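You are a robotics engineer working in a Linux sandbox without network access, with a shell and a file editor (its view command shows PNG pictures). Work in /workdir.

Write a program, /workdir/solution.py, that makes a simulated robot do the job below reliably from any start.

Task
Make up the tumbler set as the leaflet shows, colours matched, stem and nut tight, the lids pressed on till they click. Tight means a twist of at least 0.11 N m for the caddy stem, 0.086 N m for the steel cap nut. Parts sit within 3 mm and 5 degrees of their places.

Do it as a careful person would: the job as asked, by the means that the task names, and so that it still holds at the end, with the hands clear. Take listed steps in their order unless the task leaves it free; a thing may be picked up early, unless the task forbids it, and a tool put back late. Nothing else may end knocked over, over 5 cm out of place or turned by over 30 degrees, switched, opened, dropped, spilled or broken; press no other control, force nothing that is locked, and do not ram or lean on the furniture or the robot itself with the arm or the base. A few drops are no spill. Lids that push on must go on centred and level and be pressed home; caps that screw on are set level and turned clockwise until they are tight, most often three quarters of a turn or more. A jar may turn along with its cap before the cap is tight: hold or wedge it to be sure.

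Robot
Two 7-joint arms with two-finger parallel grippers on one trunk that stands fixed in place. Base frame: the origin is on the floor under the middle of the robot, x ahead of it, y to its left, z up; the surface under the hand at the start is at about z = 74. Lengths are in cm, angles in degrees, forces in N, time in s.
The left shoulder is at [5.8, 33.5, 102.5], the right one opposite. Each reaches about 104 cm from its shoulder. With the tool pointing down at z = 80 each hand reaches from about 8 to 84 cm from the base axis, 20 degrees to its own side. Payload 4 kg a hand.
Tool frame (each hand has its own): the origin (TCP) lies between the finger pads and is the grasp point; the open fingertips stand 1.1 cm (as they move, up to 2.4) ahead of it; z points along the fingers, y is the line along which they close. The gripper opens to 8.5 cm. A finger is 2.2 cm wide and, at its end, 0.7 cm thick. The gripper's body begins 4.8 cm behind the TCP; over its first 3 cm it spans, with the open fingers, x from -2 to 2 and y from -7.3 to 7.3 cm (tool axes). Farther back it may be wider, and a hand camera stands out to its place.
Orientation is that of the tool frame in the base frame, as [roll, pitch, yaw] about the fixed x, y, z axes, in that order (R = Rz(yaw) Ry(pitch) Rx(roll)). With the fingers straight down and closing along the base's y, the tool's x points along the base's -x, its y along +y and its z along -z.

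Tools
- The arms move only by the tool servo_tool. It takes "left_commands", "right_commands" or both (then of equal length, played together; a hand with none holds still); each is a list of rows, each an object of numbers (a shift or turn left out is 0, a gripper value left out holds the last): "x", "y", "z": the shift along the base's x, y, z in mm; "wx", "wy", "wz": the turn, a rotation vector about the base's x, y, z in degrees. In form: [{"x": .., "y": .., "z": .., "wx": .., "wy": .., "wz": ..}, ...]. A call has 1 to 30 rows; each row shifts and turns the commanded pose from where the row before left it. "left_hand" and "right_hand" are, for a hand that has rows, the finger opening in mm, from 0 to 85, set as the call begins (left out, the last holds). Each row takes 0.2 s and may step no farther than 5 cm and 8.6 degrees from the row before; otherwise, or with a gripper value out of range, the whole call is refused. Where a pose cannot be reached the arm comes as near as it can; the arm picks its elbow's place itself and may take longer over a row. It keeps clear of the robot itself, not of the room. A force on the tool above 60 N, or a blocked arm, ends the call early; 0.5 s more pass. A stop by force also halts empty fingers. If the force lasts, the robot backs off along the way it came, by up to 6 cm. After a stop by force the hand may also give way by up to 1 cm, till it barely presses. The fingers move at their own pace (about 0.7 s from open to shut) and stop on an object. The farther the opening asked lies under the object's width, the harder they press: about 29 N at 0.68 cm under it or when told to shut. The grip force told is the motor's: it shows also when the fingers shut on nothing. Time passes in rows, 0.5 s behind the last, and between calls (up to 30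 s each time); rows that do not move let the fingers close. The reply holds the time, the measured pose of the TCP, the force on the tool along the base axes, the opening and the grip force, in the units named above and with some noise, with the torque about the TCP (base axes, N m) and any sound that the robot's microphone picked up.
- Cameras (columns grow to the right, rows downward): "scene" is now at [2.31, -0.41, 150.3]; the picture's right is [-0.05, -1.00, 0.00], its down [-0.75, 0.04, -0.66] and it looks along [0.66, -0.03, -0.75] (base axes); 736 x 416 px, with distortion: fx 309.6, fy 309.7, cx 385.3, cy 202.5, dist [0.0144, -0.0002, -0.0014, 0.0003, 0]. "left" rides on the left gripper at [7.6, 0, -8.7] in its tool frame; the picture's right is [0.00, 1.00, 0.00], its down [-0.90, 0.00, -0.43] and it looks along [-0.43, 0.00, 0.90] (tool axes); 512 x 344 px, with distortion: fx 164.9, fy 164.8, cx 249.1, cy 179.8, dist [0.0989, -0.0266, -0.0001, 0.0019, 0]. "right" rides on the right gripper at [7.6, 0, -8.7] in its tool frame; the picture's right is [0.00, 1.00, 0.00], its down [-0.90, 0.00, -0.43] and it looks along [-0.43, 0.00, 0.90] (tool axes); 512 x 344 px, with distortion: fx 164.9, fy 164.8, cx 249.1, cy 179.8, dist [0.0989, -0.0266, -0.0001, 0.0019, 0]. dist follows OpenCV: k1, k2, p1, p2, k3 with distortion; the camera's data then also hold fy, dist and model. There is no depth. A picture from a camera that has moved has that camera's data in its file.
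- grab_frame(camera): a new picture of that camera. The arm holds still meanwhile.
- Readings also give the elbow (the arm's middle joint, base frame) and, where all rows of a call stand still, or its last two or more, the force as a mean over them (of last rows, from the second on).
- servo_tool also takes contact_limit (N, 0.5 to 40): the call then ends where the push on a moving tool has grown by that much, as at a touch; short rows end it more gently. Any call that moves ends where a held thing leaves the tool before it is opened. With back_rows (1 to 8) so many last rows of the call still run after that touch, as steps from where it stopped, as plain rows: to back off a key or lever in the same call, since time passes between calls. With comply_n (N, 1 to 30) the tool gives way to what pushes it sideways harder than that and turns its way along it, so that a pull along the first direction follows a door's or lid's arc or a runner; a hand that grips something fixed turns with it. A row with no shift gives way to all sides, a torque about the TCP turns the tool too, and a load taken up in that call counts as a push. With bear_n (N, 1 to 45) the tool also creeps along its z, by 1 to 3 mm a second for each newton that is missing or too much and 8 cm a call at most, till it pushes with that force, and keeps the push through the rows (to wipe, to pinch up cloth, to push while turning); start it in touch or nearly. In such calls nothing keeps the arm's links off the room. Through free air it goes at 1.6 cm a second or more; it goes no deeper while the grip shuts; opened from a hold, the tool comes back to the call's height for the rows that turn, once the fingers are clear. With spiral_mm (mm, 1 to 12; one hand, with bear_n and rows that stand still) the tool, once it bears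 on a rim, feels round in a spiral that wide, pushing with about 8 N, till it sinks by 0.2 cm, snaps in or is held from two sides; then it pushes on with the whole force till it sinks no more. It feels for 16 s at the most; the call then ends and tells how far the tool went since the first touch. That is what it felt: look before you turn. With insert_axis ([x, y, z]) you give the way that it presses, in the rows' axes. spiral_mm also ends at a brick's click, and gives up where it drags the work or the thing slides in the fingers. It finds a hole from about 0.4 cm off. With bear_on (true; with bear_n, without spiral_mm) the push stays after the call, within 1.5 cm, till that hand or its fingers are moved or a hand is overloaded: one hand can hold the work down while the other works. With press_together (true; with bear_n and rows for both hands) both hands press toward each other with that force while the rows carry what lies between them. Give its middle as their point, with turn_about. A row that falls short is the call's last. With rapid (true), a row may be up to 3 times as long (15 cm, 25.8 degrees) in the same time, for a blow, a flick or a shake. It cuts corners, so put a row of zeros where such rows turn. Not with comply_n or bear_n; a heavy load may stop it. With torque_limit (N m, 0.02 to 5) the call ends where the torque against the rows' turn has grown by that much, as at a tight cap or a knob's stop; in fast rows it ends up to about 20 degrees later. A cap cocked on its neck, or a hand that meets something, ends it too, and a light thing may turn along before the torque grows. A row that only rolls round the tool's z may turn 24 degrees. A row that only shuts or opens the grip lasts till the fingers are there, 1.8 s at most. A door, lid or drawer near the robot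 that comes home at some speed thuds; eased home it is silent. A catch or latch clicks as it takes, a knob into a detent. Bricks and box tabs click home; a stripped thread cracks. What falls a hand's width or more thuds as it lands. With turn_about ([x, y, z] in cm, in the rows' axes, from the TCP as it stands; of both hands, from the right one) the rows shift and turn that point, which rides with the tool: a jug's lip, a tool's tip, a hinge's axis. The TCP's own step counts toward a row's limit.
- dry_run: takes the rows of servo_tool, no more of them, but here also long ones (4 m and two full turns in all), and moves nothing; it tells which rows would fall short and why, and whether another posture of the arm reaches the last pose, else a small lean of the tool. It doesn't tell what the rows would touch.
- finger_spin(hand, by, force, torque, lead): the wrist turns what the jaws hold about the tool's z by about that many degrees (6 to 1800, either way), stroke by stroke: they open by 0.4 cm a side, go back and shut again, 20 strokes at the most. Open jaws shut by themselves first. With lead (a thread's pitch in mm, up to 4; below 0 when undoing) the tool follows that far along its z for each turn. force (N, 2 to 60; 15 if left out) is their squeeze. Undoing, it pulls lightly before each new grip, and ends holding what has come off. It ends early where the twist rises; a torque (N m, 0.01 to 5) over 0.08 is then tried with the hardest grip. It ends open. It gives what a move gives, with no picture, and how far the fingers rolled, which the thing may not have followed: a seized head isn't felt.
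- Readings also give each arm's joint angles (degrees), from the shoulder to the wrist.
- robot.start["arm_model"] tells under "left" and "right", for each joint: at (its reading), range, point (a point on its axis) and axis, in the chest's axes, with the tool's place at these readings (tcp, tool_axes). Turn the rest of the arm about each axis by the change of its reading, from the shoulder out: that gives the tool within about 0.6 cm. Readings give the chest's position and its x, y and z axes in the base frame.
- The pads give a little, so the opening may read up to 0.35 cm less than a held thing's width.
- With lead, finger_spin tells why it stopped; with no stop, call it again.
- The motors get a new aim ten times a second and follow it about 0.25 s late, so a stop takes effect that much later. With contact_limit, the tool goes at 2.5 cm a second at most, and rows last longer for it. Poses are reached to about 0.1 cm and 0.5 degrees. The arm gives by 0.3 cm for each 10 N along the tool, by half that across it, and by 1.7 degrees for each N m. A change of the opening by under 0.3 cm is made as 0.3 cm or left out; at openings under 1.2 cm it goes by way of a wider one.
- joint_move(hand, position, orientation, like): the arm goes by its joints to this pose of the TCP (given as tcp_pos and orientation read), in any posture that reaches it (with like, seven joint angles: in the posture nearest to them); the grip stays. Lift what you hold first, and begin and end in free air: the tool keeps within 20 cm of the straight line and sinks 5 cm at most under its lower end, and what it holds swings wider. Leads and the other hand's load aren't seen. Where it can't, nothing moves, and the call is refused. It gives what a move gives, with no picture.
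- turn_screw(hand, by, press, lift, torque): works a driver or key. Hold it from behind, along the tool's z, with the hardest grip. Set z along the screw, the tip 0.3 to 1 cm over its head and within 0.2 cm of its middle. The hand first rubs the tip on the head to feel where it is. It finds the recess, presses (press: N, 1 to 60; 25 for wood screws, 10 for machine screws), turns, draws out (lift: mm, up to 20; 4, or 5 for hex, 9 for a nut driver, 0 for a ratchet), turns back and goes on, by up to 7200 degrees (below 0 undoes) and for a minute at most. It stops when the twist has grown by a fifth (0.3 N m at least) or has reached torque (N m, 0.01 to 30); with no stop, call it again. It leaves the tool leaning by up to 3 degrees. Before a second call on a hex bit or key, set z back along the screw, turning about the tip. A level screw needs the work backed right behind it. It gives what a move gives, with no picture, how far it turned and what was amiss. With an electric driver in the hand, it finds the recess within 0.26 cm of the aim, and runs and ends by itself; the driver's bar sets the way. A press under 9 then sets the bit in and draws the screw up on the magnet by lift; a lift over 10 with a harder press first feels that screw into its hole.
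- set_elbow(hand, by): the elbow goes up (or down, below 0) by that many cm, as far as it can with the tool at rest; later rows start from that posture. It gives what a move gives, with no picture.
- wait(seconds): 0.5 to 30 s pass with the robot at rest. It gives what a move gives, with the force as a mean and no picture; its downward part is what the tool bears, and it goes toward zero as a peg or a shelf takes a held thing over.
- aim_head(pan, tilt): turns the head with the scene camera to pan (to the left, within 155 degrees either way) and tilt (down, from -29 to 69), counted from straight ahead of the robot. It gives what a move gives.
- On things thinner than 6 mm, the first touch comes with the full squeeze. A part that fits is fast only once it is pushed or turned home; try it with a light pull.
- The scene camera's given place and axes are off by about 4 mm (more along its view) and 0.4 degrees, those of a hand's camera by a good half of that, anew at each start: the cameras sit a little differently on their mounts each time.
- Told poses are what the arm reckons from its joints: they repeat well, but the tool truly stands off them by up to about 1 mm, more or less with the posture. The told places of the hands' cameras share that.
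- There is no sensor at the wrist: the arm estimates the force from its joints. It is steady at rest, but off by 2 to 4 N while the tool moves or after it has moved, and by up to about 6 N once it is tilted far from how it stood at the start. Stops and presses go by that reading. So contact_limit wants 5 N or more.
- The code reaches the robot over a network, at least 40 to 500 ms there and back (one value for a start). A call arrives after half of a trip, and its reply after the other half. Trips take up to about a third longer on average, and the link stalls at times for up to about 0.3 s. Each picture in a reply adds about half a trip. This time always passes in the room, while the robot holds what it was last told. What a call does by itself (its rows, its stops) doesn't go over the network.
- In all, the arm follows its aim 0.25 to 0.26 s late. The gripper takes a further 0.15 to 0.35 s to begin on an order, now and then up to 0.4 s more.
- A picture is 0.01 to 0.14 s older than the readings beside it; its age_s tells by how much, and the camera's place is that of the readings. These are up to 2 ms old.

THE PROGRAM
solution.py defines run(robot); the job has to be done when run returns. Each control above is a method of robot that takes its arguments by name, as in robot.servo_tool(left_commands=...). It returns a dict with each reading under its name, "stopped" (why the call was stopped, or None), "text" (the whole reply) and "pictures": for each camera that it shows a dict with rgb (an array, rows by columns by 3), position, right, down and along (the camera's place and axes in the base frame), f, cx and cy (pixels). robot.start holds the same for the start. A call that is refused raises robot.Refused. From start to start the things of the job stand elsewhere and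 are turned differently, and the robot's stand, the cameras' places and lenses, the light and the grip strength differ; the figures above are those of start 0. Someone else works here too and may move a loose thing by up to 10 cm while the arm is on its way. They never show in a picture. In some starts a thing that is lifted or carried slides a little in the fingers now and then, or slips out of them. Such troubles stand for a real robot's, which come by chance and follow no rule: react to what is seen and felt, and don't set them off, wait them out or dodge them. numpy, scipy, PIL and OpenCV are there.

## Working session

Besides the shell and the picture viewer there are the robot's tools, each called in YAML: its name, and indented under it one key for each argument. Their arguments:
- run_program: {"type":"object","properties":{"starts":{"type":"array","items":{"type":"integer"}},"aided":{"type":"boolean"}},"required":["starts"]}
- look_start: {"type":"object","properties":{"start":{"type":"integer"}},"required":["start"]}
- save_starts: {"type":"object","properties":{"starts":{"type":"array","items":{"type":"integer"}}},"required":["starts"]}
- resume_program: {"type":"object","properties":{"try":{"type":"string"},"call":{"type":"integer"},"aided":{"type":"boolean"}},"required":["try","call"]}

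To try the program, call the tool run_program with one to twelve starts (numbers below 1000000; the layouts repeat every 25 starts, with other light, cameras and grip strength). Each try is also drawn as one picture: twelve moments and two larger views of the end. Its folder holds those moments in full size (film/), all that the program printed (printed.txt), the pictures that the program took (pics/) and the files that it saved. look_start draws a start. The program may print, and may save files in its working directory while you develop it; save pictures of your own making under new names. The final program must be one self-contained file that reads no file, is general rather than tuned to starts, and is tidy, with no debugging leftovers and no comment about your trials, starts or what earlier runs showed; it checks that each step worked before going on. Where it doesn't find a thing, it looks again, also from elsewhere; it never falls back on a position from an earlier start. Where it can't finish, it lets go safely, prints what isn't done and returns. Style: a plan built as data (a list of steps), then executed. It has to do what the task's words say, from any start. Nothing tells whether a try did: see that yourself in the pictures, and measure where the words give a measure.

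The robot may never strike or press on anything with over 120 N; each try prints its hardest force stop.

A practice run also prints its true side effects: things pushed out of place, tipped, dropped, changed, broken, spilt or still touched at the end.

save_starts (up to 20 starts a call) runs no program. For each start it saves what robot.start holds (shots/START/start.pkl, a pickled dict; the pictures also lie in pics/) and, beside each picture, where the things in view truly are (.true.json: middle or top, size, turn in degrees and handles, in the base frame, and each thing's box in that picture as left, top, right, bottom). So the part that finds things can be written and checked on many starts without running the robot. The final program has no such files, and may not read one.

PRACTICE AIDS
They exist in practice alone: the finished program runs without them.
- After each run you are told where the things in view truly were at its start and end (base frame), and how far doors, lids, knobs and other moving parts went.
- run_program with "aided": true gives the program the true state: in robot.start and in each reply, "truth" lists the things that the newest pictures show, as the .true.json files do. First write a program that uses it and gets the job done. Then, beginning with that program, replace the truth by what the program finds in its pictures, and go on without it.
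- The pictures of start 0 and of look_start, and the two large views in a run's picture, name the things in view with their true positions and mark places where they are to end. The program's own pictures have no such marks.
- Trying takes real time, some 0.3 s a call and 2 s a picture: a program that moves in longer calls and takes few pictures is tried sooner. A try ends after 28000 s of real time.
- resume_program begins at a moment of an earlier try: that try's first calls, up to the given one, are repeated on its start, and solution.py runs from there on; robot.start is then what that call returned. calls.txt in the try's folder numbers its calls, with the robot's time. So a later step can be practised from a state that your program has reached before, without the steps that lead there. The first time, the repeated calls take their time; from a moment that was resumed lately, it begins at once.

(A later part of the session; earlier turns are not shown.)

```bash
cd /workdir && sed -n 1,430p src/60_job.py
```

```text
# ----------------------------------------------------------------------------------------------
# How the parts are handled
# ----------------------------------------------------------------------------------------------

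@dataclass(frozen=True)
class Fitting:
    """How a kind of part is held and where it goes.

    The jaws take it by `diameter`, which may `give`, between the heights `lowest` and `top`, with one of the `leans`.
    When fitted, its foot is `seat` above the caddy's top, having gone `depth` into or over the part of the kind
    `base`. Until it is screwed or pressed home, it stands `proud` of its seat.
    """
    diameter: float
    lowest: float
    top: float
    leans: tuple
    seat: float
    depth: float
    base: str = None
    proud: float = 0.0
    give: float = 0.0

    def hold_at(self, height, bite, lean):
        """The part's pose in the tool frame when the fingertips go `bite` past a height on its axis."""
        return Stance.aimed(UP * height, tip_reach(self.diameter) - bite, 0, lean).pose.inverse()

    def hold(self, lean):
        """The usual hold at a lean."""
        tips = self.lowest + 1.1 * abs(math.sin(math.radians(lean)))
        bite = min(1.5, (self.top - tips) / 2 / math.cos(math.radians(lean)))
        return self.hold_at(tips + bite * math.cos(math.radians(lean)), bite, lean)

    def odd_holds(self, part):
        """Holds from all sides that have enough of the part between the pads, each with its worth."""
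        _, bottom, top = max(part.shape.sections)
        core, skin = UP * np.arange(bottom + 0.05, top, 0.1)[:, None], replace(part, pose=Pose(np.zeros(3))).skin()
        heights, tip = {max((bottom + top) / 2, top - down) for down in (2, 4)}, tip_reach(self.diameter)
        widest = 180 if part.pose.tilt > 110 else 110
        if part.pose.tilt > 110 and part.shape.height < 3:
            heights |= {min(heights) - 0.5, min(heights) - 1.0}
        for height, bite, lean in grid(sorted(heights), [1.3, 0.9, 0.5, 0.1, -0.35], steps(widest, 10)):
            hold = self.hold_at(height, bite, lean)
            along, _, ahead = hold.place(core).T
            pinched = 0.1 * np.sum((abs(along) < 1.0) & (ahead < tip - 0.15) & (ahead > tip - 3))
            if pinched > 0.45 and hold.place(skin)[:, 2].min() > -4.3:
                yield min(pinched, 1.6) + 0.6 * bite - abs(lean) / 60 - height / 30, hold


FITTINGS = {
    "stem": Fitting(1.8, 11.7, 15.0, (0, 8, 15, 25), -0.1, 1.2, proud=0.5),
    "grip": Fitting(4.4, 0.3, 1.8, (0, 10, 20), 14.9, 2.9, "stem"),
    "nut": Fitting(1.94, 0.4, 1.3, (0,), 16.7, 1.1, "stem", proud=0.6),
    "boot": Fitting(5.0, 1.2, 2.6, (12, 18, 24), -1.0, 1.0, give=1.6),
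    "tumbler": Fitting(4.2, 6.5, 9.5, (10, 18, 26, 0), -0.6, 2.2, "boot"),
    "lid": Fitting(4.4, 0.65, 1.7, (0, 8, 15, 22), 8.2, 0.7, "tumbler", proud=0.1),
    "straw": Fitting(1.2, 11.0, 14.2, (20, 10, 30, 0, -10, 40, 50), -0.1, 10.0, "lid"),
}
SLENDER = {"stem": "pin", "straw": "holder"}  # the parts that do not stand by themselves, and what they come in
THREADS = {"stem": (0.125, 1330), "nut": (0.1, 2030)}  # pitch, and the degrees for which the thread surely runs free
SCREW_PRESS = 8.0
STROKE, LONG_STEP, SHORT_STEP = 270.0, 90.0, 16.0
LID_PRESSES = (20, 30, 38, 45)
PRESSING_WIDTH = 1.3
MISSES = ((0, 0), (0, 0), (-0.15, 0), (0.15, 0), (0, 0.15), (0, -0.15), (-0.33, 0), (0.33, 0))  # along and across the pads
SLACK, TIGHT_SLACK = 1.8, 1.0
LIFT = 4.0
HOVER = 1.5
CLEAR_HEIGHT = 90.0
ELBOW_ROOM = 14.0
PARKED = (42.0, 52.0, 104.0)
PARKED_JOINTS = (-75, 34, -79, 89, 33, 84, 130)
USUAL_ROLL = 130.0
WORKING_X = 58.0
CALIBRATION_VIEWS = ((12, 0, 5), (5, 0, 30), (7, 55, 10), (7, 110, 0))


def reaches(room, arm, stances, width, rise, target, roll=USUAL_ROLL):
    """Those of the stances to which a hand can come down by `rise`, as (merit, stance), the best first.

    A good one has room round the hand and within its reach, shows the target to the camera, and is near the `roll`.
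    """
    found = []
    for stance in stances:
        ease = min(arm.chain.ease(stance), arm.chain.ease(stance.raised(rise + 1)))
        if ease > 0 and abs(arm.chain.roll(stance)) < 162 and abs(stance.lean) < 85 and abs(stance.bank) < 31:
            gaps = np.array([room.hand_gap(stance.raised(height), width) for height in np.linspace(0, rise, 4)])
            gap, above_floor = gaps.min(axis=0)
            if gap > 0.3 and above_floor > 0.12:
                sight = room.in_sight(target + 2 * ring(8), stance.raised(rise).pose.place(arm.seat.pos))
                strain = abs(arm.chain.roll(stance) - roll) / 700 + abs(stance.bank) / 30
                found.append((min(gap, 1.6) + 0.15 * min(ease, 4) + sight - strain, stance))
    return sorted(found, key=lambda entry: -entry[0])


def opening(part):
    """How wide the jaws come for a part: narrowly if it has been studied, since it may lie close to something."""
    return FITTINGS[part.kind].diameter + (TIGHT_SLACK if part.studied else SLACK)


def landing_tilts(part, hold, laid):
    """The tilts from upright at which a held part may be set down to spare the hand a steep lean.

    Unless the part is to be `laid` on its side, they are small enough for it to drop onto its foot.
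    """
    lean, middle = abs(lean_of(hold)), part.shape.height / 2
    tipping = max(math.degrees(math.atan2(radius, middle - bottom))
                  for radius, bottom, _ in part.shape.sections if bottom < middle)
    if part.kind in SLENDER:
        tilts = [] if laid else [0.0]
    elif laid:
        tilts = [np.clip(lean - 50, 75, 90)] if lean >= 70 else []
    else:
        tilts = sorted({np.clip(lean - 32, 0, share * tipping) for share in (0.45, 0.85)})
    return [-math.copysign(tilt, lean_of(hold)) for tilt in tilts if lean - tilt <= 80]


class Job:
    def __init__(self, robot):
        self.link = Link(robot)
        self.arms = [Arm(self.link, side) for side in ("left", "right")]
        self.bench = Bench()

    # -- moving about

    def way(self, arm, choices, rise):
        """The corners of a free way to `rise` above the first of the stances that a hand can get to, or None."""
        room, goals = self.bench.room(arm.load), [stance.raised(rise) for stance in choices]
        goals = [goal for goal in goals
                 if arm.chain.ease(goal) > 0 and abs(arm.chain.roll(goal)) < 166 and room.gap(arm.hand, goal) > 0.05]
        return next(filter(None, (room.route(arm.hand, Stance.of(arm.aim), goal) for goal in goals[:4])), None)

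    def go(self, arm, choices, rise=0.0):
        """Take a hand to `rise` above the first of the stances that it can get to; returns that stance."""
        for other in self.arms:
            if other is not arm:
                self.park(other)
        corners = self.way(arm, choices, rise)
        LOG("route", arm.side, corners and [c.values.round().astype(int).tolist() for c in corners])
        if corners is None:
            raise Trouble(f"the {arm.side} hand finds no free way")
        arm.sweep(corners)
        arm.settle(corners[-1], within=0.3)
        return arm.near_turn(corners[-1].raised(-rise))

    def park(self, arm):
        """Take a hand aside, out of the other's way and the scene camera's view."""
        parked = Stance(np.array(PARKED) * [1, arm.chain.outward, 1], 180 + 45 * arm.chain.outward, 0)
        if arm.read("joint angles")[1] > 0:
            if np.linalg.norm(arm.pose.pos - parked.pos) < 3:
                return
            corners = self.bench.room(arm.load).route(arm.hand, Stance.of(arm.aim), parked)
            if corners:
                return arm.sweep(corners)
        if arm.pose.pos[2] < 99:
            raise Trouble(f"the {arm.side} hand finds no way aside")
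        arm.swing_to(parked, PARKED_JOINTS)

    def set_jaws(self, arm, widths, stance):
        """Set an empty hand to the first of some openings for which there is room, both here and at a stance."""
        room = self.bench.room()
        for width in widths:
            if all(min(room.hand_gap(at, width)) > 0.25 for at in (arm.stance, stance)):
                return arm.jaws(width)

    def nearest_arm(self, place):
        return min(self.arms, key=lambda arm: flat(arm.pose.pos - place))

    def arm_for(self, place):
        """The arm that holds something, else the one on whose side a place is."""
        return min(self.arms, key=lambda arm: (not arm.load, flat(arm.chain.shoulder - place)))

    # -- looking over the table

    def scene_view(self):
        for arm in self.arms:
            self.park(arm)
        return View(self.link.picture("scene"))

    def survey(self):
        """Take in the whole table from the head."""
        bench = self.bench = Bench()
        view = self.scene_view()
        caddy = find_caddy(view)
        if caddy is None:
            raise Trouble("the caddy is not to be seen")
        bench.caddy.pose = caddy.pose
        bench.caddy.colours = ring_colours(view, bench.caddy)
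        for arm in self.arms:
            tray = find_tray(view, bench.caddy, arm.chain.outward)
            if tray:
                bench.trays[arm.side] = tray
        bench.search(view)
        bench.fill_stands()

    def calibrate(self, arm):
        """Find how the hand's camera sits on its mount, from several views of the caddy's rings."""
        caddy, views = self.bench.caddy, []
        inward = unit((arm.chain.shoulder - caddy.pose.pos) * [1, 1, 0])
        for height, swing, lean in CALIBRATION_VIEWS:
            self.go(arm, [Stance(caddy.pose.pos + back * inward + UP * height, 180 + arm.chain.outward * swing, lean)
                          for back in (2, 5, 8, 11)])
            views.append(arm.look())
        fit = measure_mount(views, caddy)
        LOG("calibrate", arm.side, fit.pose.pos - caddy.pose.pos, round(fit.support, 2))
        if fit.support < 0.8:
            raise Trouble("the caddy's rings are not where they were seen")
        arm.mount, arm.balance = views[0].told.inverse() @ views[0].pose, views[0].balance
        return Pose(np.r_[fit.pose.pos[:2], CADDY_TOP], turn(UP * fit.pose.yaw))

    def look_down(self, arm, y):
        """A view of the table from high above a place along it."""
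        self.go(arm, [Stance(np.array([x, y + aside * arm.chain.outward, 100.0]), 180 + 15 * arm.chain.outward, 12)
                      for aside, x in grid([0, 8, 16], [63, 58, 53])])
        return arm.look()

    def look_over(self, arm):
        """Look down on an arm's side of the table and place what stands there."""
        bench = self.bench
        tray = bench.trays.get(arm.side)
        middle = tray.pos[1] if tray else bench.caddy.pose.pos[1] + 28 * arm.chain.outward
        view = self.look_down(arm, middle)
        tray = find_tray(view, bench.caddy, arm.chain.outward)
        if tray:
            bench.trays[arm.side] = tray
        for part in bench.loose():
            if part.kind not in ("straw", "pin") and not part.studied and abs(part.pose.pos[1] - middle) < 30:
                bench.sighted(view, part, 1.8)
        bench.note_moves(view)
        bench.search(view)
        return view

    def get_bearings(self):
        """Find the kit, calibrate the hand cameras on it, and draw the caddy near."""
        left, right = self.arms
        self.survey()
        bench, pose = self.bench, self.calibrate(right)
        shift = pose.pos - bench.caddy.pose.pos
        for part in bench.loose():
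            part.pose = part.pose.shifted(shift)
        bench.trays = {side: tray.shifted(shift) for side, tray in bench.trays.items()}
        bench.caddy.pose = pose
        view = self.look_over(right)
        bench.fill_stands()
        bench.spot_nut(view)
        self.draw_caddy_near(right)
        self.calibrate(left)
        self.look_over(left)
        LOG("missing", [part.name for part in bench.parts if part.pose is None])

    def check_caddy(self, arm):
        view = arm.look()
        if not self.bench.caddy_sighted(view):
            raise Trouble("the caddy is not where it was")
        return view

    def draw_caddy_near(self, arm):
        """Pinch the wood between the near wells and slide the caddy to where the hands reach over it upright."""
        caddy = self.bench.caddy

        def pinch():
            return Stance.aimed(caddy.pose.place([-4.4, 0, -0.7]), tip_reach(4.1), 180 + caddy.pose.yaw, lean)

        if caddy.pose.pos[0] < WORKING_X + 1.5:
            return
        lean = 20 if caddy.parts else 0
        arm.jaws(5.3)
        self.go(arm, [pinch()], LIFT)
        self.check_caddy(arm)
        stance, shift = pinch(), np.array([WORKING_X - caddy.pose.pos[0], 0, 0])
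        arm.settle(stance.raised(1.5), 0.15)
        arm.glide(stance, 0.5, contact_limit=8)
        arm.jaws(3.3)
        arm.glide(stance.shifted(shift), 0.8)
        arm.jaws(5.3)
        caddy.move_to(caddy.pose.shifted(shift))
        arm.settle(stance.shifted(shift).raised(5), 0.3)
        self.check_caddy(arm)

    # -- finding what has gone from its place

    def lookouts(self, part):
        """Views of the table: from above where a part was last seen or the caddy, over each side, and from the head."""
        place = self.bench.caddy.pose.pos if part.last_seen is None else part.last_seen
        yield self.look_down(self.arm_for(place), place[1])
        for arm in self.arms:
            yield self.look_over(arm)
        yield self.scene_view()

    def viewpoints(self, arm, place, azimuth, height):
        """Easy stances, about so high above a place, from which a hand sees it from about an azimuth; the best first."""
        stances = [Stance.aimed(place, (height + more) / math.cos(math.radians(lean)), azimuth + swing, lean)
                   for more, swing, lean in grid([0, 5, 10], steps(30, 15), steps(30, 15))]
        stances = [stance for stance in stances if arm.chain.ease(stance) > 1.5 and abs(arm.chain.roll(stance)) < 145]
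        found = reaches(self.bench.room(), arm, stances, OPEN, 0, place)
        found.sort(key=lambda entry: entry[1].pos[2] / 15 + abs(entry[1].lean - 15) / 80 - entry[0])
        return [stance for _, stance in found]

    def look_round(self, place, height):
        """The arm that best gets round a place, and its views from up to three sides."""
        def sides_for(arm):
            sides = (self.viewpoints(arm, place, 180 + side * arm.chain.outward, height) for side in (0, 120, -120))
            return list(filter(None, sides))

        arm, sides = max(((arm, sides_for(arm)) for arm in self.arms),
                         key=lambda entry: len(entry[1]) - flat(entry[0].chain.shoulder - place) / 200)
        views = []
        for choices in sides:
            self.go(arm, choices)
            if arm.width < OPEN - 0.3:
                arm.jaws(OPEN)
            views.append(arm.look())
        return arm, views

    def tell_ends(self, arm, part, views):
        """Make sure which end of a cup is open, if need be by looking along it, and put its pose right."""
        others = self.bench.things(part)
        for along in sorted((part.pose.axis, -part.pose.axis), key=lambda along: along[0]):
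            if abs(top_is_open(views, part, others)) < 0.05:
                choices = self.viewpoints(arm, part.middle + along * part.shape.height / 2, bearing_of(along), 6)
                if choices:
                    self.go(arm, choices)
                    views.append(arm.look())
        LOG("   ends", round(top_is_open(views, part, others), 2), len(views), low=True)
        if top_is_open(views, part, others) < 0:
            part.pose = measure_anyhow(views, part, [part.flipped], others).pose

    def study(self, part, place):
        """Look at a place from several sides and measure the part there, however it lies; returns whether it is there."""
        bench, poses = self.bench, [Pose(place)]
        for _ in range(2):
            arm, views = self.look_round(place, max(part.shape.height + 3, 8))
            if not views:
                return False
            fit = measure_anyhow(views, part, poses_by_colour(views, part, bench.coloured(), place) + poses, bench.things())
            middle, poses = fit.pose.place(UP * part.shape.height / 2), [fit.pose]
            LOG("study", part.name, place, middle, fit.pose.axis, round(fit.support, 2), fit.points, len(views), low=True)
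            if not fit.good or not TABLE_FRONT - 2 < middle[0] < LEAFLET_FRONT + 1:
                return False
            if flat(middle - place) < 3.5:
                break
            place = np.r_[middle[:2], place[2]]
        if fit.support < 0.55:
            return False
        part.pose, part.studied = fit.pose, True
        if part.kind in CUPS:
            self.tell_ends(arm, part, views)
        elif part.kind == "grip" and fit.pose.tilt > 90:
            part.pose = part.flipped
        return True

    def find(self, part, seat=None):
        """Look for a part that has no pose: on its seat if it was last seen over that, then wherever its colour shows.

        The nut shows badly on its seat; whether it is there is felt when it is gripped for screwing.
        """
        bench, tried = self.bench, []
        if seat is not None and part.last_seen is not None and flat(part.last_seen - seat) < 2:
            if part.kind == "nut":
                part.pose = Pose(seat + UP * FITTINGS[part.kind].proud)
            if part.pose or self.study(part, seat):
                return
        for view in self.lookouts(part):
            bench.note_moves(view)
            if part.kind == "nut":
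                bench.spot_nut(view)
            for place in islice(patches(view, part, bench.coloured()), 2):
                if part.pose is None and all(flat(place - other) > 3 for other in tried):
                    tried.append(place)
                    self.study(part, place)
            if part.pose:
                return

    def find_caddy_again(self):
        bench = self.bench
        view = self.look_down(self.arm_for(bench.caddy.pose.pos), bench.caddy.pose.pos[1])
        if not bench.caddy_sighted(view):
            before, found = bench.caddy.pose, find_caddy(view)
            bench.caddy.move_to(found.pose if found else before)
            if not bench.caddy_sighted(view):
                bench.caddy.move_to(before)
                raise Trouble("the caddy is not to be found")

    # -- picking up and putting down

    def reachable(self, arm, part, stances, width, place, rise, roll):
        """Those of the stances at which a hand can take or leave a part on a place, as (merit, stance), the best first."""
        stacked = [other for other in self.bench.parts if other.pose and flat(other.pose.pos - place) < 1.0]
        return reaches(self.bench.room(part, *stacked), arm, stances, width, rise,
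                       place + UP * min(FITTINGS[part.kind].top, rise), roll)

    def takings(self, arm, part, hold, pose, roll=USUAL_ROLL):
        """The reachable stances, all round its axis, that get a hold on a part at a pose."""
        level = turn(UP * bearing_of(pose.axis)) @ turn([0, pose.tilt, 0])
        stances = [Stance.of(Pose(pose.pos, level @ turn(UP * spin)) @ hold.inverse()) for spin in range(0, 360, 10)]
        return self.reachable(arm, part, stances, opening(replace(part, studied=part.studied and pose is part.pose)),
                              pose.pos, LIFT, roll)

    def leavings(self, arm, part, hold, place, rise, tilt=0.0, roll=USUAL_ROLL):
        """The reachable stances in which a held part touches down on a place."""
        stances = [Stance.holding(hold, part.shape.resting(place, azimuth, tilt), azimuth) for azimuth in range(0, 360, 10)]
        return self.reachable(arm, part, stances, FITTINGS[part.kind].diameter + SLACK, place, rise, roll)

    def landings(self, arm, part, hold, laid):
        """The free spots on which a hand can set a part down, each with the part's tilt and the stances there.

        A part that is `laid` on its side does not point away from the robot, so that it can be stood up from there.
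        """
        tilts = landing_tilts(part, hold, laid)
        spots = self.free_spots(part, part.shape.height / 2 if laid else 0) if tilts else []
        for tilt, spot in product(tilts, spots[:20] + spots[20::6]):
            leaving = self.leavings(arm, part, hold, spot, LIFT if part.kind in SLENDER else HOVER, tilt)
            stances = [stance for _, stance in leaving if not laid or (stance.pose @ hold).axis[0] < 0.35]
            if len(stances) > 1:
                yield spot, tilt, stances

    def free_spots(self, part, reach):
        """Level places with room for a part, or for a thing of some reach, those handiest for both arms first."""
        bench, room, reach = self.bench, self.bench.room(part), max(reach, part.shape.radius)
        if part.kind in SLENDER:
            return [stand.pose.pos for stand in bench.of_kind(SLENDER[part.kind]) if stand.pose and
                    all(flat(other.pose.pos - stand.pose.pos) > 1 for other in bench.loose(part, stand))]
        spots = grid(np.arange(52.0, 76, 2), bench.caddy.pose.pos[1] + np.arange(-36.0, 37, 2), [0])
        spots[:, 2] = room.floor(spots)
        level = np.all([room.floor(spots + (reach + 1.5) * spoke) == spots[:, 2] for spoke in ring(12)], axis=0)
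        tall = room.points[room.points[:, 2] > TRAY_RIM + 0.1]
        return sorted((spot for spot in spots[level & (spots[:, 2] < CADDY_TOP)]
                       if flat(tall - spot).min() > reach + 2.5 and flat(room.points - spot).min() > reach + 1.5),
                      key=lambda spot: max(flat(spot - arm.chain.shoulder) for arm in self.arms))
```

```bash
cd /workdir && sed -n 430,860p src/60_job.py; cat src/70_plan.py
```

```text
                      key=lambda spot: max(flat(spot - arm.chain.shoulder) for arm in self.arms))

    def can_carry(self, arm, part, hold, take, leave):
        hand = Hand(arm.chain, FITTINGS[part.kind].diameter, part, hold)
        return self.bench.room(part).route(hand, take.raised(LIFT), leave) is not None

    def choose_grasp(self, part, pose, goal, rise):
        """The arm, the usual hold and its stances that take a part from a pose to `rise` above a place; or None."""
        fitting, choices = FITTINGS[part.kind], []
        for arm in self.arms:
            for rank, hold in enumerate(map(fitting.hold, fitting.leans)):
                leaving = self.leavings(arm, part, hold, goal, rise)
                taking = leaving and self.takings(arm, part, hold, pose, arm.chain.roll(leaving[0][1]))
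                if len(taking) > 1 and len(leaving) > 1:
                    choices.append((0.12 * rank - taking[1][0] - leaving[1][0], arm, hold, taking, leaving[0][1]))
        for _, arm, hold, taking, leave in sorted(choices, key=lambda choice: choice[0])[:4]:
            if self.can_carry(arm, part, hold, taking[0][1], leave.raised(rise)):
                return arm, hold, [stance for _, stance in taking]
        return None

    def choose_detour(self, part, goal, rise):
        """The arm, any hold and its stances that take a part to a free spot, or a slender one to the goal; or None."""
        fitting = FITTINGS[part.kind]
        for holds in ([(-lean / 80, fitting.hold(lean)) for lean in (0, 10, 20, 30)], fitting.odd_holds(part)):
            choices = [(worth + taking[0][0] - abs(taking[0][1].lean) / 90, arm, hold, taking) for worth, hold in holds
                       for arm in self.arms if (taking := self.takings(arm, part, hold, part.pose))]
            choices.sort(key=lambda choice: -choice[0])
            for laid in (False, True):
                fit = [choice for choice in choices if landing_tilts(part, choice[2], laid)]
                for _, arm, hold, taking in fit[:30]:
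                    if part.kind in SLENDER:
                        ends = [stance.raised(rise) for _, stance in self.leavings(arm, part, hold, goal, rise)[:2]]
                    else:
                        ends = (stances[0].raised(HOVER) for *_, stances in islice(self.landings(arm, part, hold, laid), 2))
                    if any(self.can_carry(arm, part, hold, taking[0][1], end) for end in ends):
                        return arm, hold, [stance for _, stance in taking]
        return None

    def sight_before_taking(self, arm, part):
        """Measure a part from just above it; returns whether it is still at its place. If it is in doubt, it is lost."""
        bench, view, before = self.bench, arm.look(), part.pose
        bench.note_moves(view, part)
        if part.studied:
            freedom = Freedom((0.2, 0.2, 0.05, 1, 1, 1), pivot=UP * part.shape.height / 2)
            fit = measure([view], part, before, freedom, bench.things(part))
            part.pose, seen = fit.pose if fit.good else before, fit.support > 0.3 or fit.points < 20
        elif part.kind == "straw":
            fit = measure([view], part, before, Freedom((1, 1, 0.001, 2, 2, 0.001)), bench.things(part), 0.5)
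            part.pose, seen = fit.pose, fit.good
        else:
            support = bench.sighted(view, part) or bench.sighted(view, part, 11.0, 0.75)
            seen = support > (0 if part.kind == "nut" or flat(part.pose.pos - before.pos) > 1.0 else 0.5)
        LOG("sight", part.name, part.pose.pos - before.pos, round(part.pose.tilt, 1), round(locals().get("support") or locals().get("fit", Fit(0, 0, 0)).support, 2), low=flat(part.pose.pos - before.pos) > 0.6 or not seen)
        if not seen:
            part.lose()
        return seen and flat(part.pose.pos - before.pos) < 1.0

    def grip(self, arm, part, stance):
        """Come down to a stance and shut the jaws on a part."""
        fitting = FITTINGS[part.kind]
        arm.jaws(opening(part))
        arm.glide(stance.raised(0.5), 0.6, contact_limit=10)
        if arm.pose.pos[2] > stance.pos[2] + 0.9:
            part.lose()
            raise Trouble(f"the fingers met something on their way to the {part.name}")
        arm.settle(stance)
        arm.jaws(0)
        LOG("grip", part.name, arm.side, stance.values, arm.width, arm.read("grasp_force"), low=part.studied)
        if not fitting.diameter - fitting.give - 0.45 < arm.width < fitting.diameter + 0.3:
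            part.lose()
            raise Trouble(f"the jaws missed the {part.name}")

    def grip_crosswise(self, arm, part, hold, stance):
        """Grip a part anew at right angles, which centres it between the pads both ways; returns the new stance."""
        part.pose = stance.pose @ hold
        arm.jaws(opening(part))
        arm.rise(LIFT)
        stances = [other for _, other in self.takings(arm, part, hold, part.pose, arm.read("joint angles")[6])]
        stances.sort(key=lambda other: abs(other.pose.rot[:, 1] @ stance.pose.rot[:, 1]) // 0.25)
        stance = self.go(arm, stances, LIFT)
        self.grip(arm, part, stance)
        return stance

    def pick(self, part, arm, hold, stances):
        """Take a part from one of the stances and lift it, unless it turns out to have been moved."""
        fitting, before = FITTINGS[part.kind], part.pose
        self.set_jaws(arm, (OPEN, opening(part)), stances[0].raised(LIFT))
        stance = self.go(arm, stances, LIFT)
        if not self.sight_before_taking(arm, part):
            return
        stance = arm.near_turn(Stance.of(part.pose @ before.inverse() @ stance.pose))
        spread = (0.2, 0.03, 0.2, 0.3, 2.0) if part.studied else (0.3, 0.03, 0.001, 0.001, 0.001)
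        self.grip(arm, part, stance)
        if part.kind == "nut" and abs(lean_of(hold)) < 1:
            stance, spread = self.grip_crosswise(arm, part, hold, stance), (0.03, 0.03, 0.001, 0.001, 0.001)
        part.squash = min(1.0, (arm.width + 0.1) / fitting.diameter) if fitting.give else 1.0
        arm.load, arm.hold, arm.held_width, part.turned = part, arm.pose.inverse() @ stance.pose @ hold, arm.width, 0.0
        arm.hold.pos[1] = 0.0
        self.measure_load(arm, arm.look(), spread)
        arm.play(stance.line_to(stance.raised(1.0), 0.3) + stance.raised(1.0).line_to(stance.raised(LIFT), 0.6))

    def take(self, part, goal, rise):
        """Pick a part up, if possible so that it can go straight to the goal; if it is hemmed in, pick up a neighbour."""
        choice = self.choose_grasp(part, part.pose, goal, rise) or self.choose_detour(part, goal, rise)
        if choice:
            return self.pick(part, *choice)
        for other in sorted(self.bench.loose(part), key=lambda other: flat(other.middle - part.middle)):
            if other.kind in FITTINGS and other.kind not in SLENDER and flat(other.middle - part.middle) < ELBOW_ROOM - 2:
                choice = self.choose_detour(other, goal, rise)
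                if choice:
                    return self.pick(other, *choice)
        part.lose()
        raise Trouble(f"neither hand can take the {part.name}")

    def can_deliver(self, arm, goal, rise):
        """Whether a hand holds its part in a way that is fit for putting it in, and can get to the goal with it."""
        part, leans = arm.load, FITTINGS[arm.load.kind].leans
        fit = part.kind in SLENDER or min(leans) - 14 < lean_of(arm.hold) < max(leans) + 8
        return fit and self.way(arm, [stance for _, stance in self.leavings(arm, part, arm.hold, goal, rise)], rise)

    def fetch(self, part, goal, rise):
        """Get a part into a hand that can take it to the goal and return that arm; None if it turns out to be there."""
        for _ in range(16):
            arm = next((arm for arm in self.arms if arm.load), None)
            if arm and arm.load is not part:
                self.put_down(arm, lambda spot: part.pose is None or flat(spot - part.middle) > ELBOW_ROOM)
            elif arm and self.can_deliver(arm, goal, rise):
                return arm
            elif arm:
                self.put_down(arm, lambda spot: self.choose_grasp(part, Pose(spot), goal, rise))
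            elif part.pose is None:
                self.find(part, goal)
                if part.pose is None:
                    raise Trouble(f"the {part.name} is not to be found")
            elif self.bench.lost():
                other = self.bench.lost()[0]
                self.find(other)
                other.last_seen = None
            elif np.linalg.norm(part.pose.pos - goal - UP * FITTINGS[part.kind].proud) < 0.4 and part.pose.tilt < 4:
                return None
            else:
                self.take(part, goal, rise)
        raise Trouble(f"the {part.name} does not get into a hand")

    def measure_load(self, arm, view, spread=(0.1, 0.03, 0.1, 0.3, 1.0), slid=False):
        """Measure how the held part sits between the pads: along them, across them, in height and in tilt.

        If it may have `slid`, it is also looked for farther from where it sat.
        """
        part, tool = arm.load, view.hand[0]
        across = tool.rot[:, 1]
        axes = np.array([np.cross(across, part.pose.axis), across, part.pose.axis]).T
        freedom = Freedom(spread + (0.001,), axes, UP * part.pose.local(tool.pos)[2])
        others = self.bench.things(part, self.bench.caddy)
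        fit = measure([view], part, part.pose, freedom, others)
        LOG("load", part.name, round(fit.support, 2), fit.points, (fit.pose.pos - part.pose.pos) @ axes, round(fit.pose.tilt, 2), low=np.linalg.norm(fit.pose.pos - part.pose.pos) > 0.25 or not fit.good)
        if slid:
            slides = grid(steps(0.9, 0.15), [0], np.arange(-1.5, 0.7, 0.15), [0], steps(16, 1), [0])
            start = best_match([view], part, part.pose, slides, freedom, others)[0]
            far = measure([view], part, start, replace(freedom, spread=(0.3, 0.03, 0.3, 0.3, 3, 0.001)), others)
            LOG("  far", round(far.support, 2), far.points, (far.pose.pos - part.pose.pos) @ axes, round(far.pose.tilt, 2), low=far.support > fit.support + 0.15)
            fit = far if far.support > max(fit.support + 0.2, 0.55) and far.points >= 50 else fit
        if fit.good:
            part.pose, arm.hold = fit.pose, tool.inverse() @ fit.pose

    def let_go(self, arm, foot):
        """Open the jaws and leave the part standing on a place; without one, it has to be found again."""
        part, arm.load = arm.load, None
        part.lose()
        if foot is not None:
            part.pose = Pose(foot)
        arm.jaws(FITTINGS[part.kind].diameter + SLACK)

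    def put_down(self, arm, suits=lambda spot: True):
        """Set the held part down on a free spot that suits: upright if it can be, else on its side."""
        part, rise = arm.load, LIFT if arm.load.kind in SLENDER else HOVER
        for spot, tilt, stances in (landing for laid in (False, True) for landing in self.landings(arm, part, arm.hold, laid)):
            if suits(spot) and self.way(arm, stances, rise):
                break
        else:
            raise Trouble(f"there is no place to set the {part.name} down")
        azimuth = self.go(arm, stances, rise).azimuth
        self.measure_load(arm, arm.look(), slid=True)
        stance = Stance.holding(arm.hold, part.shape.resting(spot, azimuth, tilt), azimuth)
        LOG("put down", part.name, spot, round(tilt), stance.values, low=True)
        arm.settle(stance.raised(rise), 0.15)
        arm.glide(stance.raised(-0.8), 0.1, contact_limit=5)
        part.pose = arm.pose @ arm.hold
        self.let_go(arm, np.r_[part.pose.pos[:2], spot[2]] if abs(tilt) < 30 else None)
        arm.rise(LIFT)

    # -- fitting

    def fitted(self, kind, well):
        """The part of a kind that is fitted at a well, or in the middle if that is None."""
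        caddy = self.bench.caddy
        middle = caddy.pose.pos if well is None else caddy.pose.place(WELLS[well])
        return next((part for part in caddy.parts if part.kind == kind and flat(part.pose.pos - middle) < 2), None)

    def seat(self, kind, well):
        """Where the foot of a part is to end."""
        fitting, caddy = FITTINGS[kind], self.bench.caddy
        if fitting.base in SNUG:
            base = self.fitted(fitting.base, well)
            middle = base.pose.place(UP * (fitting.seat + fitting.depth - FITTINGS[base.kind].seat))
        else:
            middle = caddy.pose.pos if well is None else caddy.pose.place(WELLS[well])
        return np.r_[middle[:2], CADDY_TOP + fitting.seat]

    def part_for(self, kind, well):
        """The loose part that belongs at a well; of the straws, one that is in hand or astray, else the leftmost."""
        bench = self.bench
        if kind != "straw":
            return bench.part(kind, None if well is None else bench.caddy.colours[well])
        straws = [straw for straw in bench.of_kind(kind) if straw not in bench.caddy.parts]
        return max(straws, key=lambda straw: (any(arm.load is straw for arm in self.arms),
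                                              straw.studied or straw in bench.lost(),
                                              straw.pose.pos[1] if straw.pose else -math.inf))

    def measure_fitted(self, view, part, spread):
        """Measure a fitted part near its pose; returns whether it shows there."""
        freedom = Freedom((spread, spread, spread, 0.5, 0.5, 0.001))
        fit = measure([view], part, part.pose, freedom, self.bench.things(part), search=spread)
        LOG("fitted", part.name, fit.pose.pos - part.pose.pos, round(fit.pose.tilt, 1), round(fit.support, 2), fit.points, low=fit.support < 0.55 or np.linalg.norm(fit.pose.pos - part.pose.pos) > 0.25)
        if fit.good:
            part.pose = fit.pose
        return fit.good

    def line_up(self, arm, well, azimuth, miss):
        """Measure the held part and its seat, and hold it just over that seat, off by `miss`."""
        part, fitting, view = arm.load, FITTINGS[arm.load.kind], arm.look()
        base = fitting.base and self.fitted(fitting.base, well)
        self.measure_load(arm, view, slid=True)
        if fitting.base in CUPS and self.bench.knocked_out(view, base):
            raise Trouble(f"the {base.name} has left its seat")
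        if not self.bench.caddy_sighted(view):
            raise Trouble("the caddy is not where it was")
        if fitting.base in SNUG:
            self.measure_fitted(view, base, 0.08)
        seated = Stance.holding(arm.hold, Pose(self.seat(part.kind, well) + turn(UP * azimuth)[:, :2] @ miss), azimuth)
        arm.settle(seated.raised(fitting.depth + 0.4))
        return seated

    def lower(self, arm, seated):
        """Lower the held part onto its seat; returns whether it went in, and if not, lifts it again.

        The grip has so little play on the rod that it may have to feel for it. A threaded part that meets nothing has
        missed its thread.
        """
        def short():
            return arm.pose.pos[2] - seated.pos[2] - fitting.proud

        part, fitting = arm.load, FITTINGS[arm.load.kind]
        entered = seated.raised(max(fitting.depth - 1.0, fitting.proud - 0.5))
        if not arm.glide(entered, 0.15, contact_limit=6)["stopped"] and fitting.depth > 1.5:
            arm.glide(seated.raised(-0.3), 0.4, contact_limit=6)
        if part.kind == "grip" and short() > 0.8:
            arm.stay(2, bear_n=8, spiral_mm=8, insert_axis=[0, 0, -1])
        LOG("lower", part.name, round(short(), 2), low=not -0.2 < short() < 0.2)
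        if (-0.35 if part.kind in THREADS else -math.inf) < short() < min((fitting.depth - fitting.proud) / 2, 0.8):
            return True
        arm.rise(fitting.depth - fitting.proud - short() + HOVER)
        return False

    def insert(self, arm, well, rise):
        """Take the held part to its seat, leave it there, and see that it is in."""
        part = arm.load
        leaving = self.leavings(arm, part, arm.hold, self.seat(part.kind, well), rise, roll=arm.read("joint angles")[6])
        azimuth = self.go(arm, [stance for _, stance in leaving], rise).azimuth
        if not any(self.lower(arm, self.line_up(arm, well, azimuth, miss)) for miss in MISSES):
            self.put_down(arm)
            raise Trouble(f"the {part.name} does not go in")
        self.let_go(arm, self.seat(part.kind, well) + UP * FITTINGS[part.kind].proud)
        arm.rise(3.0)
        if part.kind != "nut" and not self.measure_fitted(arm.look(), part, 0.15):
            part.lose()
            raise Trouble(f"the {part.name} is not in its seat")

    def fit(self, kind, well=None):
        """Bring a part to its seat; if the part that it goes into has been knocked out, that one first."""
        part, rise, base = self.part_for(kind, well), FITTINGS[kind].depth + HOVER, FITTINGS[kind].base
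        if base and not self.fitted(base, well):
            self.fit(base, well)
        arm = self.fetch(part, self.seat(kind, well), rise)
        if arm:
            self.insert(arm, well, rise)
        self.bench.caddy.parts.append(part)

    def press_lid(self, well):
        """Press on the middle of a lid with the fingertips until it clicks."""
        lid = self.fitted("lid", well)
        arm = self.nearest_arm(lid.pose.pos)
        top = lid.pose.place(UP * lid.shape.height)
        stances = [Stance.aimed(top, tip_reach(PRESSING_WIDTH), azimuth, lean)
                   for lean in (0, 8, 16) for azimuth in range(0, 360, 10)]
        stances = [stance.shifted(-1.1 * np.sign(stance.lean) * stance.pose.rot[:, 0]) for stance in stances]
        room = self.bench.room(lid, self.fitted("tumbler", well))
        found = reaches(room, arm, stances, PRESSING_WIDTH, 2.0, top, arm.read("joint angles")[6])
        arm.jaws(PRESSING_WIDTH)
        stance = self.go(arm, [entry[1] for entry in sorted(found, key=lambda entry: 0.04 * entry[1].lean - entry[0])], 2.0)
        self.check_caddy(arm)
        stance = stance.shifted(lid.pose.place(UP * lid.shape.height) - top)
        arm.settle(stance.raised(0.6), 0.15)
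        arm.glide(stance.raised(-0.5), 0.15, contact_limit=5)
        short = arm.pose.pos[2] - stance.pos[2]
        for force in LID_PRESSES if abs(short) < 0.4 else ():
            if lid.clicked:
                break
            lid.clicked = "snap" in arm.stay(4, bear_n=force, insert_axis=[0, 0, -1])["text"]
            LOG("press", lid.name, round(short, 2), force, arm.read("force"), lid.clicked, low=lid.clicked)
        arm.rise(3.0)
        if not lid.clicked:
            raise Trouble(f"the {lid.name} does not click")

    # -- screwing

    def regrip(self, arm, part):
        """Wind the open hand back, and take the part on the caddy's middle again, upright and pressing on it."""
        def stance(rise):
            foot = self.bench.caddy.pose.pos + UP * (fitting.seat + rise)
            return Stance.holding(fitting.hold(0), Pose(foot), arm.stance.azimuth)

        fitting = FITTINGS[part.kind]
        arm.glide(stance(1.1 + fitting.proud))
        arm.spin(150 + arm.chain.outward * arm.read("joint angles")[6])
        self.check_caddy(arm)
        arm.settle(stance(0.1))
        arm.spin(-8)
        arm.jaws(0)
        if arm.width < fitting.diameter - 0.5:
            self.bench.caddy.parts.remove(part)
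            part.pose = part.last_seen = None
        if abs(arm.width - fitting.diameter) > 0.3:
            arm.jaws(fitting.diameter + SLACK)
            raise Trouble(f"the {part.name} is not on its thread")
        arm.stay(3, bear_n=SCREW_PRESS)

    def stroke(self, arm, part):
        """Turn the held part clockwise, in short steps once the thread's free run is over, until something else gives.

        Returns how far the hand turned and what gave: "caddy" if that turned along, "grip" if the jaws slipped
        (at which the hand sinks faster than the thread), else None.
        """
        caddy, fitting, (pitch, free_run) = self.bench.caddy, FITTINGS[part.kind], THREADS[part.kind]
        yaw, turned, heights = caddy.pose.yaw, 0.0, [arm.pose.pos[2]]
        while turned < STROKE - SHORT_STEP:
            step = np.clip(free_run - part.turned, SHORT_STEP, min(LONG_STEP, STROKE - turned))
            azimuth = arm.stance.azimuth
            arm.spin(-step, bear_n=SCREW_PRESS, torque_limit=0.5)
            step_made = max((azimuth - arm.stance.azimuth + 10) % 360 - 10, 5)
            turned, part.turned = turned + step_made, part.turned + step_made
            heights = (heights[-5:] if step == SHORT_STEP else heights[-1:]) + [arm.pose.pos[2] + pitch * turned / 360]
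            proud = max(fitting.proud - pitch * part.turned / 360, 0)
            part.pose = Pose(caddy.pose.pos + UP * (fitting.seat + proud))
            self.check_caddy(arm)
            LOG("   turned", round(part.turned), round(heights[0] - heights[-1], 2), round(wrap(yaw - caddy.pose.yaw), 1), arm.read("wrist_torque")[2], arm.width, arm.read("grasp_force"))
            if wrap(yaw - caddy.pose.yaw) > 4:
                return turned, "caddy"
            if heights[0] - heights[-1] > (0.1 if step == SHORT_STEP else 0.2):
                return turned, "grip"
        return turned, None

    def screw_down(self, kind):
        """Turn a part on its thread until it is tight.

        The wrist's torque reading is too rough to tell. But it takes about twice the asked twist to make the
        pressed-down caddy turn along, or to make the hardest grip slip; a slip counts once it comes again at once.
        """
        if not self.fitted(kind, None):
            self.fit(kind)
        part, fitting, slipped = self.fitted(kind, None), FITTINGS[kind], False
        if part.pose.pos[0] > WORKING_X + 4:
            self.draw_caddy_near(self.nearest_arm(part.pose.pos))
        stances = [Stance.holding(fitting.hold(0), Pose(part.pose.pos), azimuth) for azimuth in range(0, 360, 30)]
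        arm = max(self.arms, key=lambda arm: min(arm.chain.ease(stances[0].raised(3)), 2)
                  - flat(arm.pose.pos - part.pose.pos) / 100)
        arm.jaws(fitting.diameter + SLACK)
        if flat(arm.pose.pos - part.pose.pos) > 2:
            self.go(arm, sorted(stances, key=lambda stance: abs(arm.chain.roll(stance))), LIFT)
        for _ in range(16):
            self.regrip(arm, part)
            turned, gave = self.stroke(arm, part)
            arm.jaws(fitting.diameter + SLACK)
            arm.rise(1.0)
            LOG("stroke", kind, round(part.turned), gave, low=gave)
            if gave == "caddy" or gave and slipped and turned < 7 * SHORT_STEP:
                break
            slipped = gave == "grip"
        else:
            raise Trouble(f"the {kind} does not get tight")
        arm.rise(3.0)
        if part.turned < THREADS[kind][1]:
            raise Trouble(f"the {kind} binds before it is down on its seat")
        part.pose = Pose(self.seat(kind, None))

    # -- getting clear

    def back_off(self):
        """Let go of anything that is not a load, and lift the hands clear; high if it is not known where a thing is."""
        for arm in self.arms:
            arm.aim = arm.pose
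            if not arm.load and arm.read("grasp_force") > 5 and arm.width > 0.2:
                arm.jaws(min(arm.width + SLACK, OPEN))
            if self.bench.room(arm.load).gap(arm.hand, arm.stance) < 1.5 and arm.chain.ease(arm.stance.raised(3)) > 0:
                arm.rise(3.0)
            roll = arm.read("joint angles")[6]
            unwound = replace(arm.stance, azimuth=arm.stance.azimuth + arm.chain.outward * math.copysign(30, roll))
            if abs(roll) > 168 and self.bench.room(arm.load).gap(arm.hand, unwound) > 1.0:
                arm.glide(unwound)
            rise = CLEAR_HEIGHT - arm.pose.pos[2]
            if (self.bench.lost() or self.bench.caddy.missed) and rise > 1:
                self.go(arm, [Stance.of(arm.aim).raised(share * rise) for share in (1, 0.7, 0.4, 0)])

    def recover(self):
        """Get ready to try a step again."""
        self.back_off()
        if self.bench.caddy.missed:
            self.find_caddy_again()

    def withdraw(self):
        """Set down whatever a hand still holds, and take both hands aside."""
        for arm in self.arms:
            if arm.load:
                self.put_down(arm)
        for arm in self.arms:
            self.park(arm)


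# ----------------------------------------------------------------------------------------------
# The plan
# ----------------------------------------------------------------------------------------------

@dataclass(frozen=True)
class Step:
    aim: str
    action: object
    arguments: tuple = ()


WELL_NAMES = ("far left", "far right", "near right", "near left")
TRIES = 6


def make_plan():
    plan = [Step("find the kit and draw the caddy near", Job.get_bearings),
            Step("set the stem on its stud", Job.fit, ("stem",)),
            Step("screw the stem tight", Job.screw_down, ("stem",)),
            Step("slide the grip on", Job.fit, ("grip",)),
            Step("set the cap nut on", Job.fit, ("nut",)),
            Step("screw the cap nut tight", Job.screw_down, ("nut",))]
    for kind in ("boot", "tumbler", "lid", "straw"):
        for well, name in enumerate(WELL_NAMES):
            plan.append(Step(f"put the {name} {kind} in", Job.fit, (kind, well)))
            if kind == "lid":
                plan.append(Step(f"press the {name} lid till it clicks", Job.press_lid, (well,)))
    return plan + [Step("take the hands away", Job.withdraw)]


def carry_out(job, step):
    """Try a step until it works; returns whether it did."""
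    for attempt in range(TRIES):
        try:
            if attempt:
                job.recover()
            step.action(job, *step.arguments)
            return True
        except Trouble as trouble:
            print(f"{step.aim}: {trouble}")
    return False


def run(robot):
    job, plan = Job(robot), make_plan()
    for index, step in enumerate(plan):
        if not carry_out(job, step):
            job.bench.caddy.missed = False
            carry_out(job, plan[-1])
            print("Not done:", "; ".join(left.aim for left in plan[index:]))
            return
    print("The tumbler set is made up.")
```

```bash
cd /workdir && cp -r src dev/src_039 && cat dev/ed.py dev/build.sh dev/e_drop2.py dev/t_fallen.py; cat dev/tail_run.py | head -120
```

```text
def sub(f, a, b):
    s=open(f).read(); assert s.count(a)==1, (f, a, s.count(a)); open(f,'w').write(s.replace(a,b))
def between(f, a, b, new):
    s=open(f).read(); i=s.index(a); j=s.index(b,i) if b else len(s); open(f,'w').write(s[:i]+new+s[j:])
H,V,A,R,B,J,P=['/workdir/src/'+n+'.py' for n in ('10_head','20_vision','30_arm','40_room','50_bench','60_job','70_plan')]
#!/bin/bash
# usage: build.sh [tail files...]   (no tails: final build, LOG lines stripped)
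cd /workdir
if [ $# -eq 0 ]; then cat src/[0-9]*.py | grep -v '^ *LOG(' > solution.py; else cat src/[0-9]*.py "$@" > solution.py; fi
python -m py_compile solution.py

def drop(job, kind, well, how, rnd):
    """dev only: take a part and let it fall."""
    b = job.bench; part = job.part_for(kind, well); fitting = FITTINGS[kind]; seat = job.seat(kind, well); rise = fitting.depth + HOVER
    arm = job.fetch(part, seat, rise); room = b.room(part)
    for k in range(200):
        tilt, height = rnd.uniform(-8, 8) * (how != 'seat'), rnd.uniform(3, 9)
        if how == 'seat':
            place = seat + np.r_[rnd.normal(0, 0.45, 2), 0]; height = fitting.depth + rnd.uniform(0.4, 1.5)
        elif how == 'caddy':
            place = b.caddy.pose.place(np.r_[rnd.uniform(-9.5, 9.5, 2), 0]); height = rnd.uniform(3.2, 6) + (9 if kind in ('grip', 'nut', 'lid') else 0)
            if flat(place - b.caddy.pose.pos) < 5: continue
        else:
            place = np.array([rnd.uniform(54, 70), b.caddy.pose.pos[1] + rnd.uniform(-32, 32), 0]); place[2] = room.floor(place[None])[0]
            rim = min(flat(t.place(square_outline(TRAY_HALF, 0.8)) - place).min() for t in b.trays.values())
            if place[2] > 76 or flat(room.points[room.points[:, 2] > 75.4] - place).min() < 5.5: continue
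            if how == 'rim' and not 0.6 < rim < 1.8: continue
            if how == 'side':
                tilt, height = -rnd.uniform(65, 90), rnd.uniform(1.5, 4)
                if place[2] < 74.3 or rim < 4: continue
        stances = [Stance.holding(arm.hold, part.shape.resting(place, az, tilt), az).raised(height) for az in rnd.permutation(np.arange(0, 360, 15))]
        stances = [s for s in stances if arm.chain.ease(s) > 1 and room.gap(arm.hand, s) > 0.35 and min(room.hand_gap(s, fitting.diameter + SLACK)) > 0.5]
        if stances and job.way(arm, stances, 0):
            job.go(arm, stances); break
    else:
        return LOG('no drop', low=True)
    part.pose = arm.pose @ arm.hold; arm.load = None
    LOG('DROP', part.name, how, part.middle, round(part.pose.tilt), round(height, 1), low=True)
    part.lose(); arm.jaws(fitting.diameter + SLACK); arm.stay(8); job.recover()

def run(robot):
    job, plan = Job(robot), make_plan(); rnd = np.random.default_rng(int(100 * robot.start['left_tcp_pos'][0]))
    hows = dict(stem=['flat', 'flat', 'caddy', 'seat'], grip=['flat', 'rim', 'caddy', 'seat'], nut=['flat', 'flat', 'caddy', 'seat'],
                lid=['flat', 'rim', 'caddy', 'seat'], straw=['flat', 'flat', 'caddy', 'seat'])
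    wells = list(rnd.permutation(4)[:2]); failed = set()
    if not carry_out(job, plan[0]): return
    for step in plan[1:-1]:
        well = step.arguments[-1] if isinstance(step.arguments[-1], int) else None
        if well in failed or well not in wells + [None] or step.arguments == ('nut',) and step.action is Job.screw_down: continue
        if step.action is Job.fit and step.arguments[0] in hows:
            try: drop(job, step.arguments[0], well, rnd.choice(hows[step.arguments[0]]), rnd)
            except Trouble as e: LOG('drop trouble', e, low=True); job.back_off()
        if not carry_out(job, step):
            print('FAILED', step.aim); failed.add(well)
            for p in job.bench.lost(): p.last_seen = None
            if any(a.load for a in job.arms): return
    carry_out(job, plan[-1])
# usage: t_fallen.py layout kind tilt count
import sys; args=sys.argv[1:]; sys.argv=sys.argv[:1]
exec(open('/workdir/dev/t_plan.py').read())
n,kind,tilt,count=int(args[0]),args[1],float(args[2]),int(args[3]); rnd=np.random.default_rng(n)
class K(J):
    def let_go(s,arm,foot):
        s.laid=arm.pose@arm.hold; s.log+=f' t{s.laid.tilt:.0f}'; J.let_go(s,arm,foot)
    def find(s,part,seat=None): part.pose=s.laid; part.studied=True
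    def pick(s,part,arm,hold,stances):
        s.log+=f' pick {arm.side[0]} L{stances[0].lean:.0f}b{stances[0].bank:.0f}/{stances[0].azimuth%360:.0f} lam{lean_of(hold):.0f} h{-hold.pos@hold.axis:.1f}'; J.pick(s,part,arm,hold,stances)
f=Fake(n); f.scene=pic(f'/workdir/runs/005_start{n}/x_scene.pkl'); job=K(f); job.f=f; job.log=''; job.survey(); b=job.bench
b.part('nut').pose=spot(handview(f'/workdir/runs/005_start{n}/x_r0.pkl'),b.part('nut'),list(b.trays.values()),b.things())[0]
job.draw_caddy_near(job.arms[1]); job.withdraw()
for k in range(count):
    j=copy.deepcopy(job); b=j.bench; j.log=''; t0=time.time()
    steps_=[s for s in make_plan() if s.action is Job.fit]; idx=rnd.choice([i for i,s in enumerate(steps_) if s.arguments[0]==kind])
    for s in steps_[:idx]:
        a=(s.arguments+(None,))[:2]; p=j.part_for(*a); p.pose=Pose(j.seat(*a)); b.caddy.parts.append(p)
    a=(steps_[idx].arguments+(None,))[:2]; p=j.part_for(*a); room=b.room(p)
    while True:
        place=np.array([rnd.uniform(49,74),b.caddy.pose.pos[1]+rnd.uniform(-35,35),0]); place[2]=room.floor(place[None])[0]
        p.pose=p.shape.resting(place,rnd.uniform(0,360),tilt); p.studied=True
        if replace(p,pose=p.pose.shifted(UP*.3)) and room.part_gap(replace(p,pose=p.pose.shifted(UP*.3)))>0.2 and place[2]<76: break
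    pose=p.pose
    try: j.fit(*a)
    except Trouble as e: j.log+=f' [{e}]'
    print(p.name,place.round(),pose.axis.round(1),j.log,f'cpu {time.time()-t0:.0f}',flush=True)

# ---------------- dev helpers -----------------
import pickle, time, io, os
np.set_printoptions(precision=2, suppress=True, linewidth=200)
_LOG = open('log.txt', 'a'); _print = print; ROBOT = [object()]; Link.n = 0; CLOCK = [0]
def LOG(*a, low=False):
    _print('!' if low else ' ', Link.n, round(CLOCK[0]), *a, file=_LOG, flush=True)
def print(*a):
    LOG('PRINT', *a, low=True); _print(Link.n, *[str(x)[:150] for x in a])
_call = Link.call
def _logged(self, control, **k):
    r = _call(self, control, **k); Link.n += 1; CLOCK[0] = r.get('clock', CLOCK[0])
    if control != 'grab_frame':
        h = k.get('hand') or ('left' if 'left_commands' in k else 'right')
        extra = [l for l in r['text'].split('\n') if not l.startswith(('clock', 'left_', 'right_', 'chest', 'head', 'truth')) and 'joints allow' not in l]
        opts = {a: b for a, b in k.items() if not a.endswith('commands') and a not in ('hand', 'like', 'position', 'orientation')}
        txt = '|'.join(extra).replace('; the commanded pose now lies on the row\'s line, as far along as the tool got', '').replace('the force on the tool changed by as much as was asked', 'touch')[:170]
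        LOG('    .', control[:5], h[0], opts or '', r[h + '_tcp_pos'], 'F', r[h + '_force'], 'w', r[h + '_width'], r[h + '_grasp_force'], txt, low=bool(txt) and not txt.endswith(('touch', 'snap')))
    return r
Link.call = _logged
KINDS = ('Job', 'Bench', 'Arm', 'Link', 'Chain', 'Pose', 'Part', 'Caddy', 'Stance', 'View', 'Band')
class _P(pickle.Pickler):
    def persistent_id(self, o):
        if o is ROBOT[0]: return 'robot'
        if isinstance(o, type) and globals().get(o.__name__) is o and o.__name__ in KINDS: return o.__name__
class _U(pickle.Unpickler):
    def persistent_load(self, n): return ROBOT[0] if n == 'robot' else globals()[n]
def dump(o, name):
    with open(name, 'wb') as f: _P(f).dump(o)
def undump(name):
    with open(name, 'rb') as f: return _U(f).load()
def checkpoint(job, tag):
    job.link.readings.pop('pictures', None); job.n = Link.n; dump(job, f'ck_{tag}.pkl'); LOG('CHECKPOINT', tag)
def restore(robot, path):
    ROBOT[0] = robot; job = undump('/workdir/runs/' + path); Link.n = job.n; JOB[0] = job; return job
JOB = [None]; _look = Arm.look
def _saved_look(arm):
    v = _look(arm)
    dump(dict(pic=arm.link.readings['pictures'][arm.side], mount=arm.mount, balance=arm.balance, hand=v.hand, bench=JOB[0].bench, load=arm.load, hold=arm.hold, truth=arm.link.readings.get('truth')), f'v{Link.n:03d}.pkl')
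    return v
Arm.look = _saved_look
_carry_out = carry_out
def carry_out(job, step):
    JOB[0] = job; ROBOT[0] = job.link.robot; k = make_plan().index(step)
    checkpoint(job, f'{k:02d}'); LOG('STEP', k, step.aim, 'cpu', round(time.process_time()))
    return _carry_out(job, step)
def go_on(robot, path, last=99):
    job = restore(robot, path)
    for step in make_plan()[int(path[-6:-4]):last + 1]:
        if not carry_out(job, step): print('gave up'); break
    return job

_study = Job.study
def _logged_study(job, part, place):
    r = _study(job, part, place)
    for t in job.link.readings.get('truth') or []:
        if part.kind in t['name'] and (part.colour in t['name'] or part.colour not in COLOURS): LOG('   truth', t['centre'], t.get('tilt'), low=True)
    return r
Job.study = _logged_study
```

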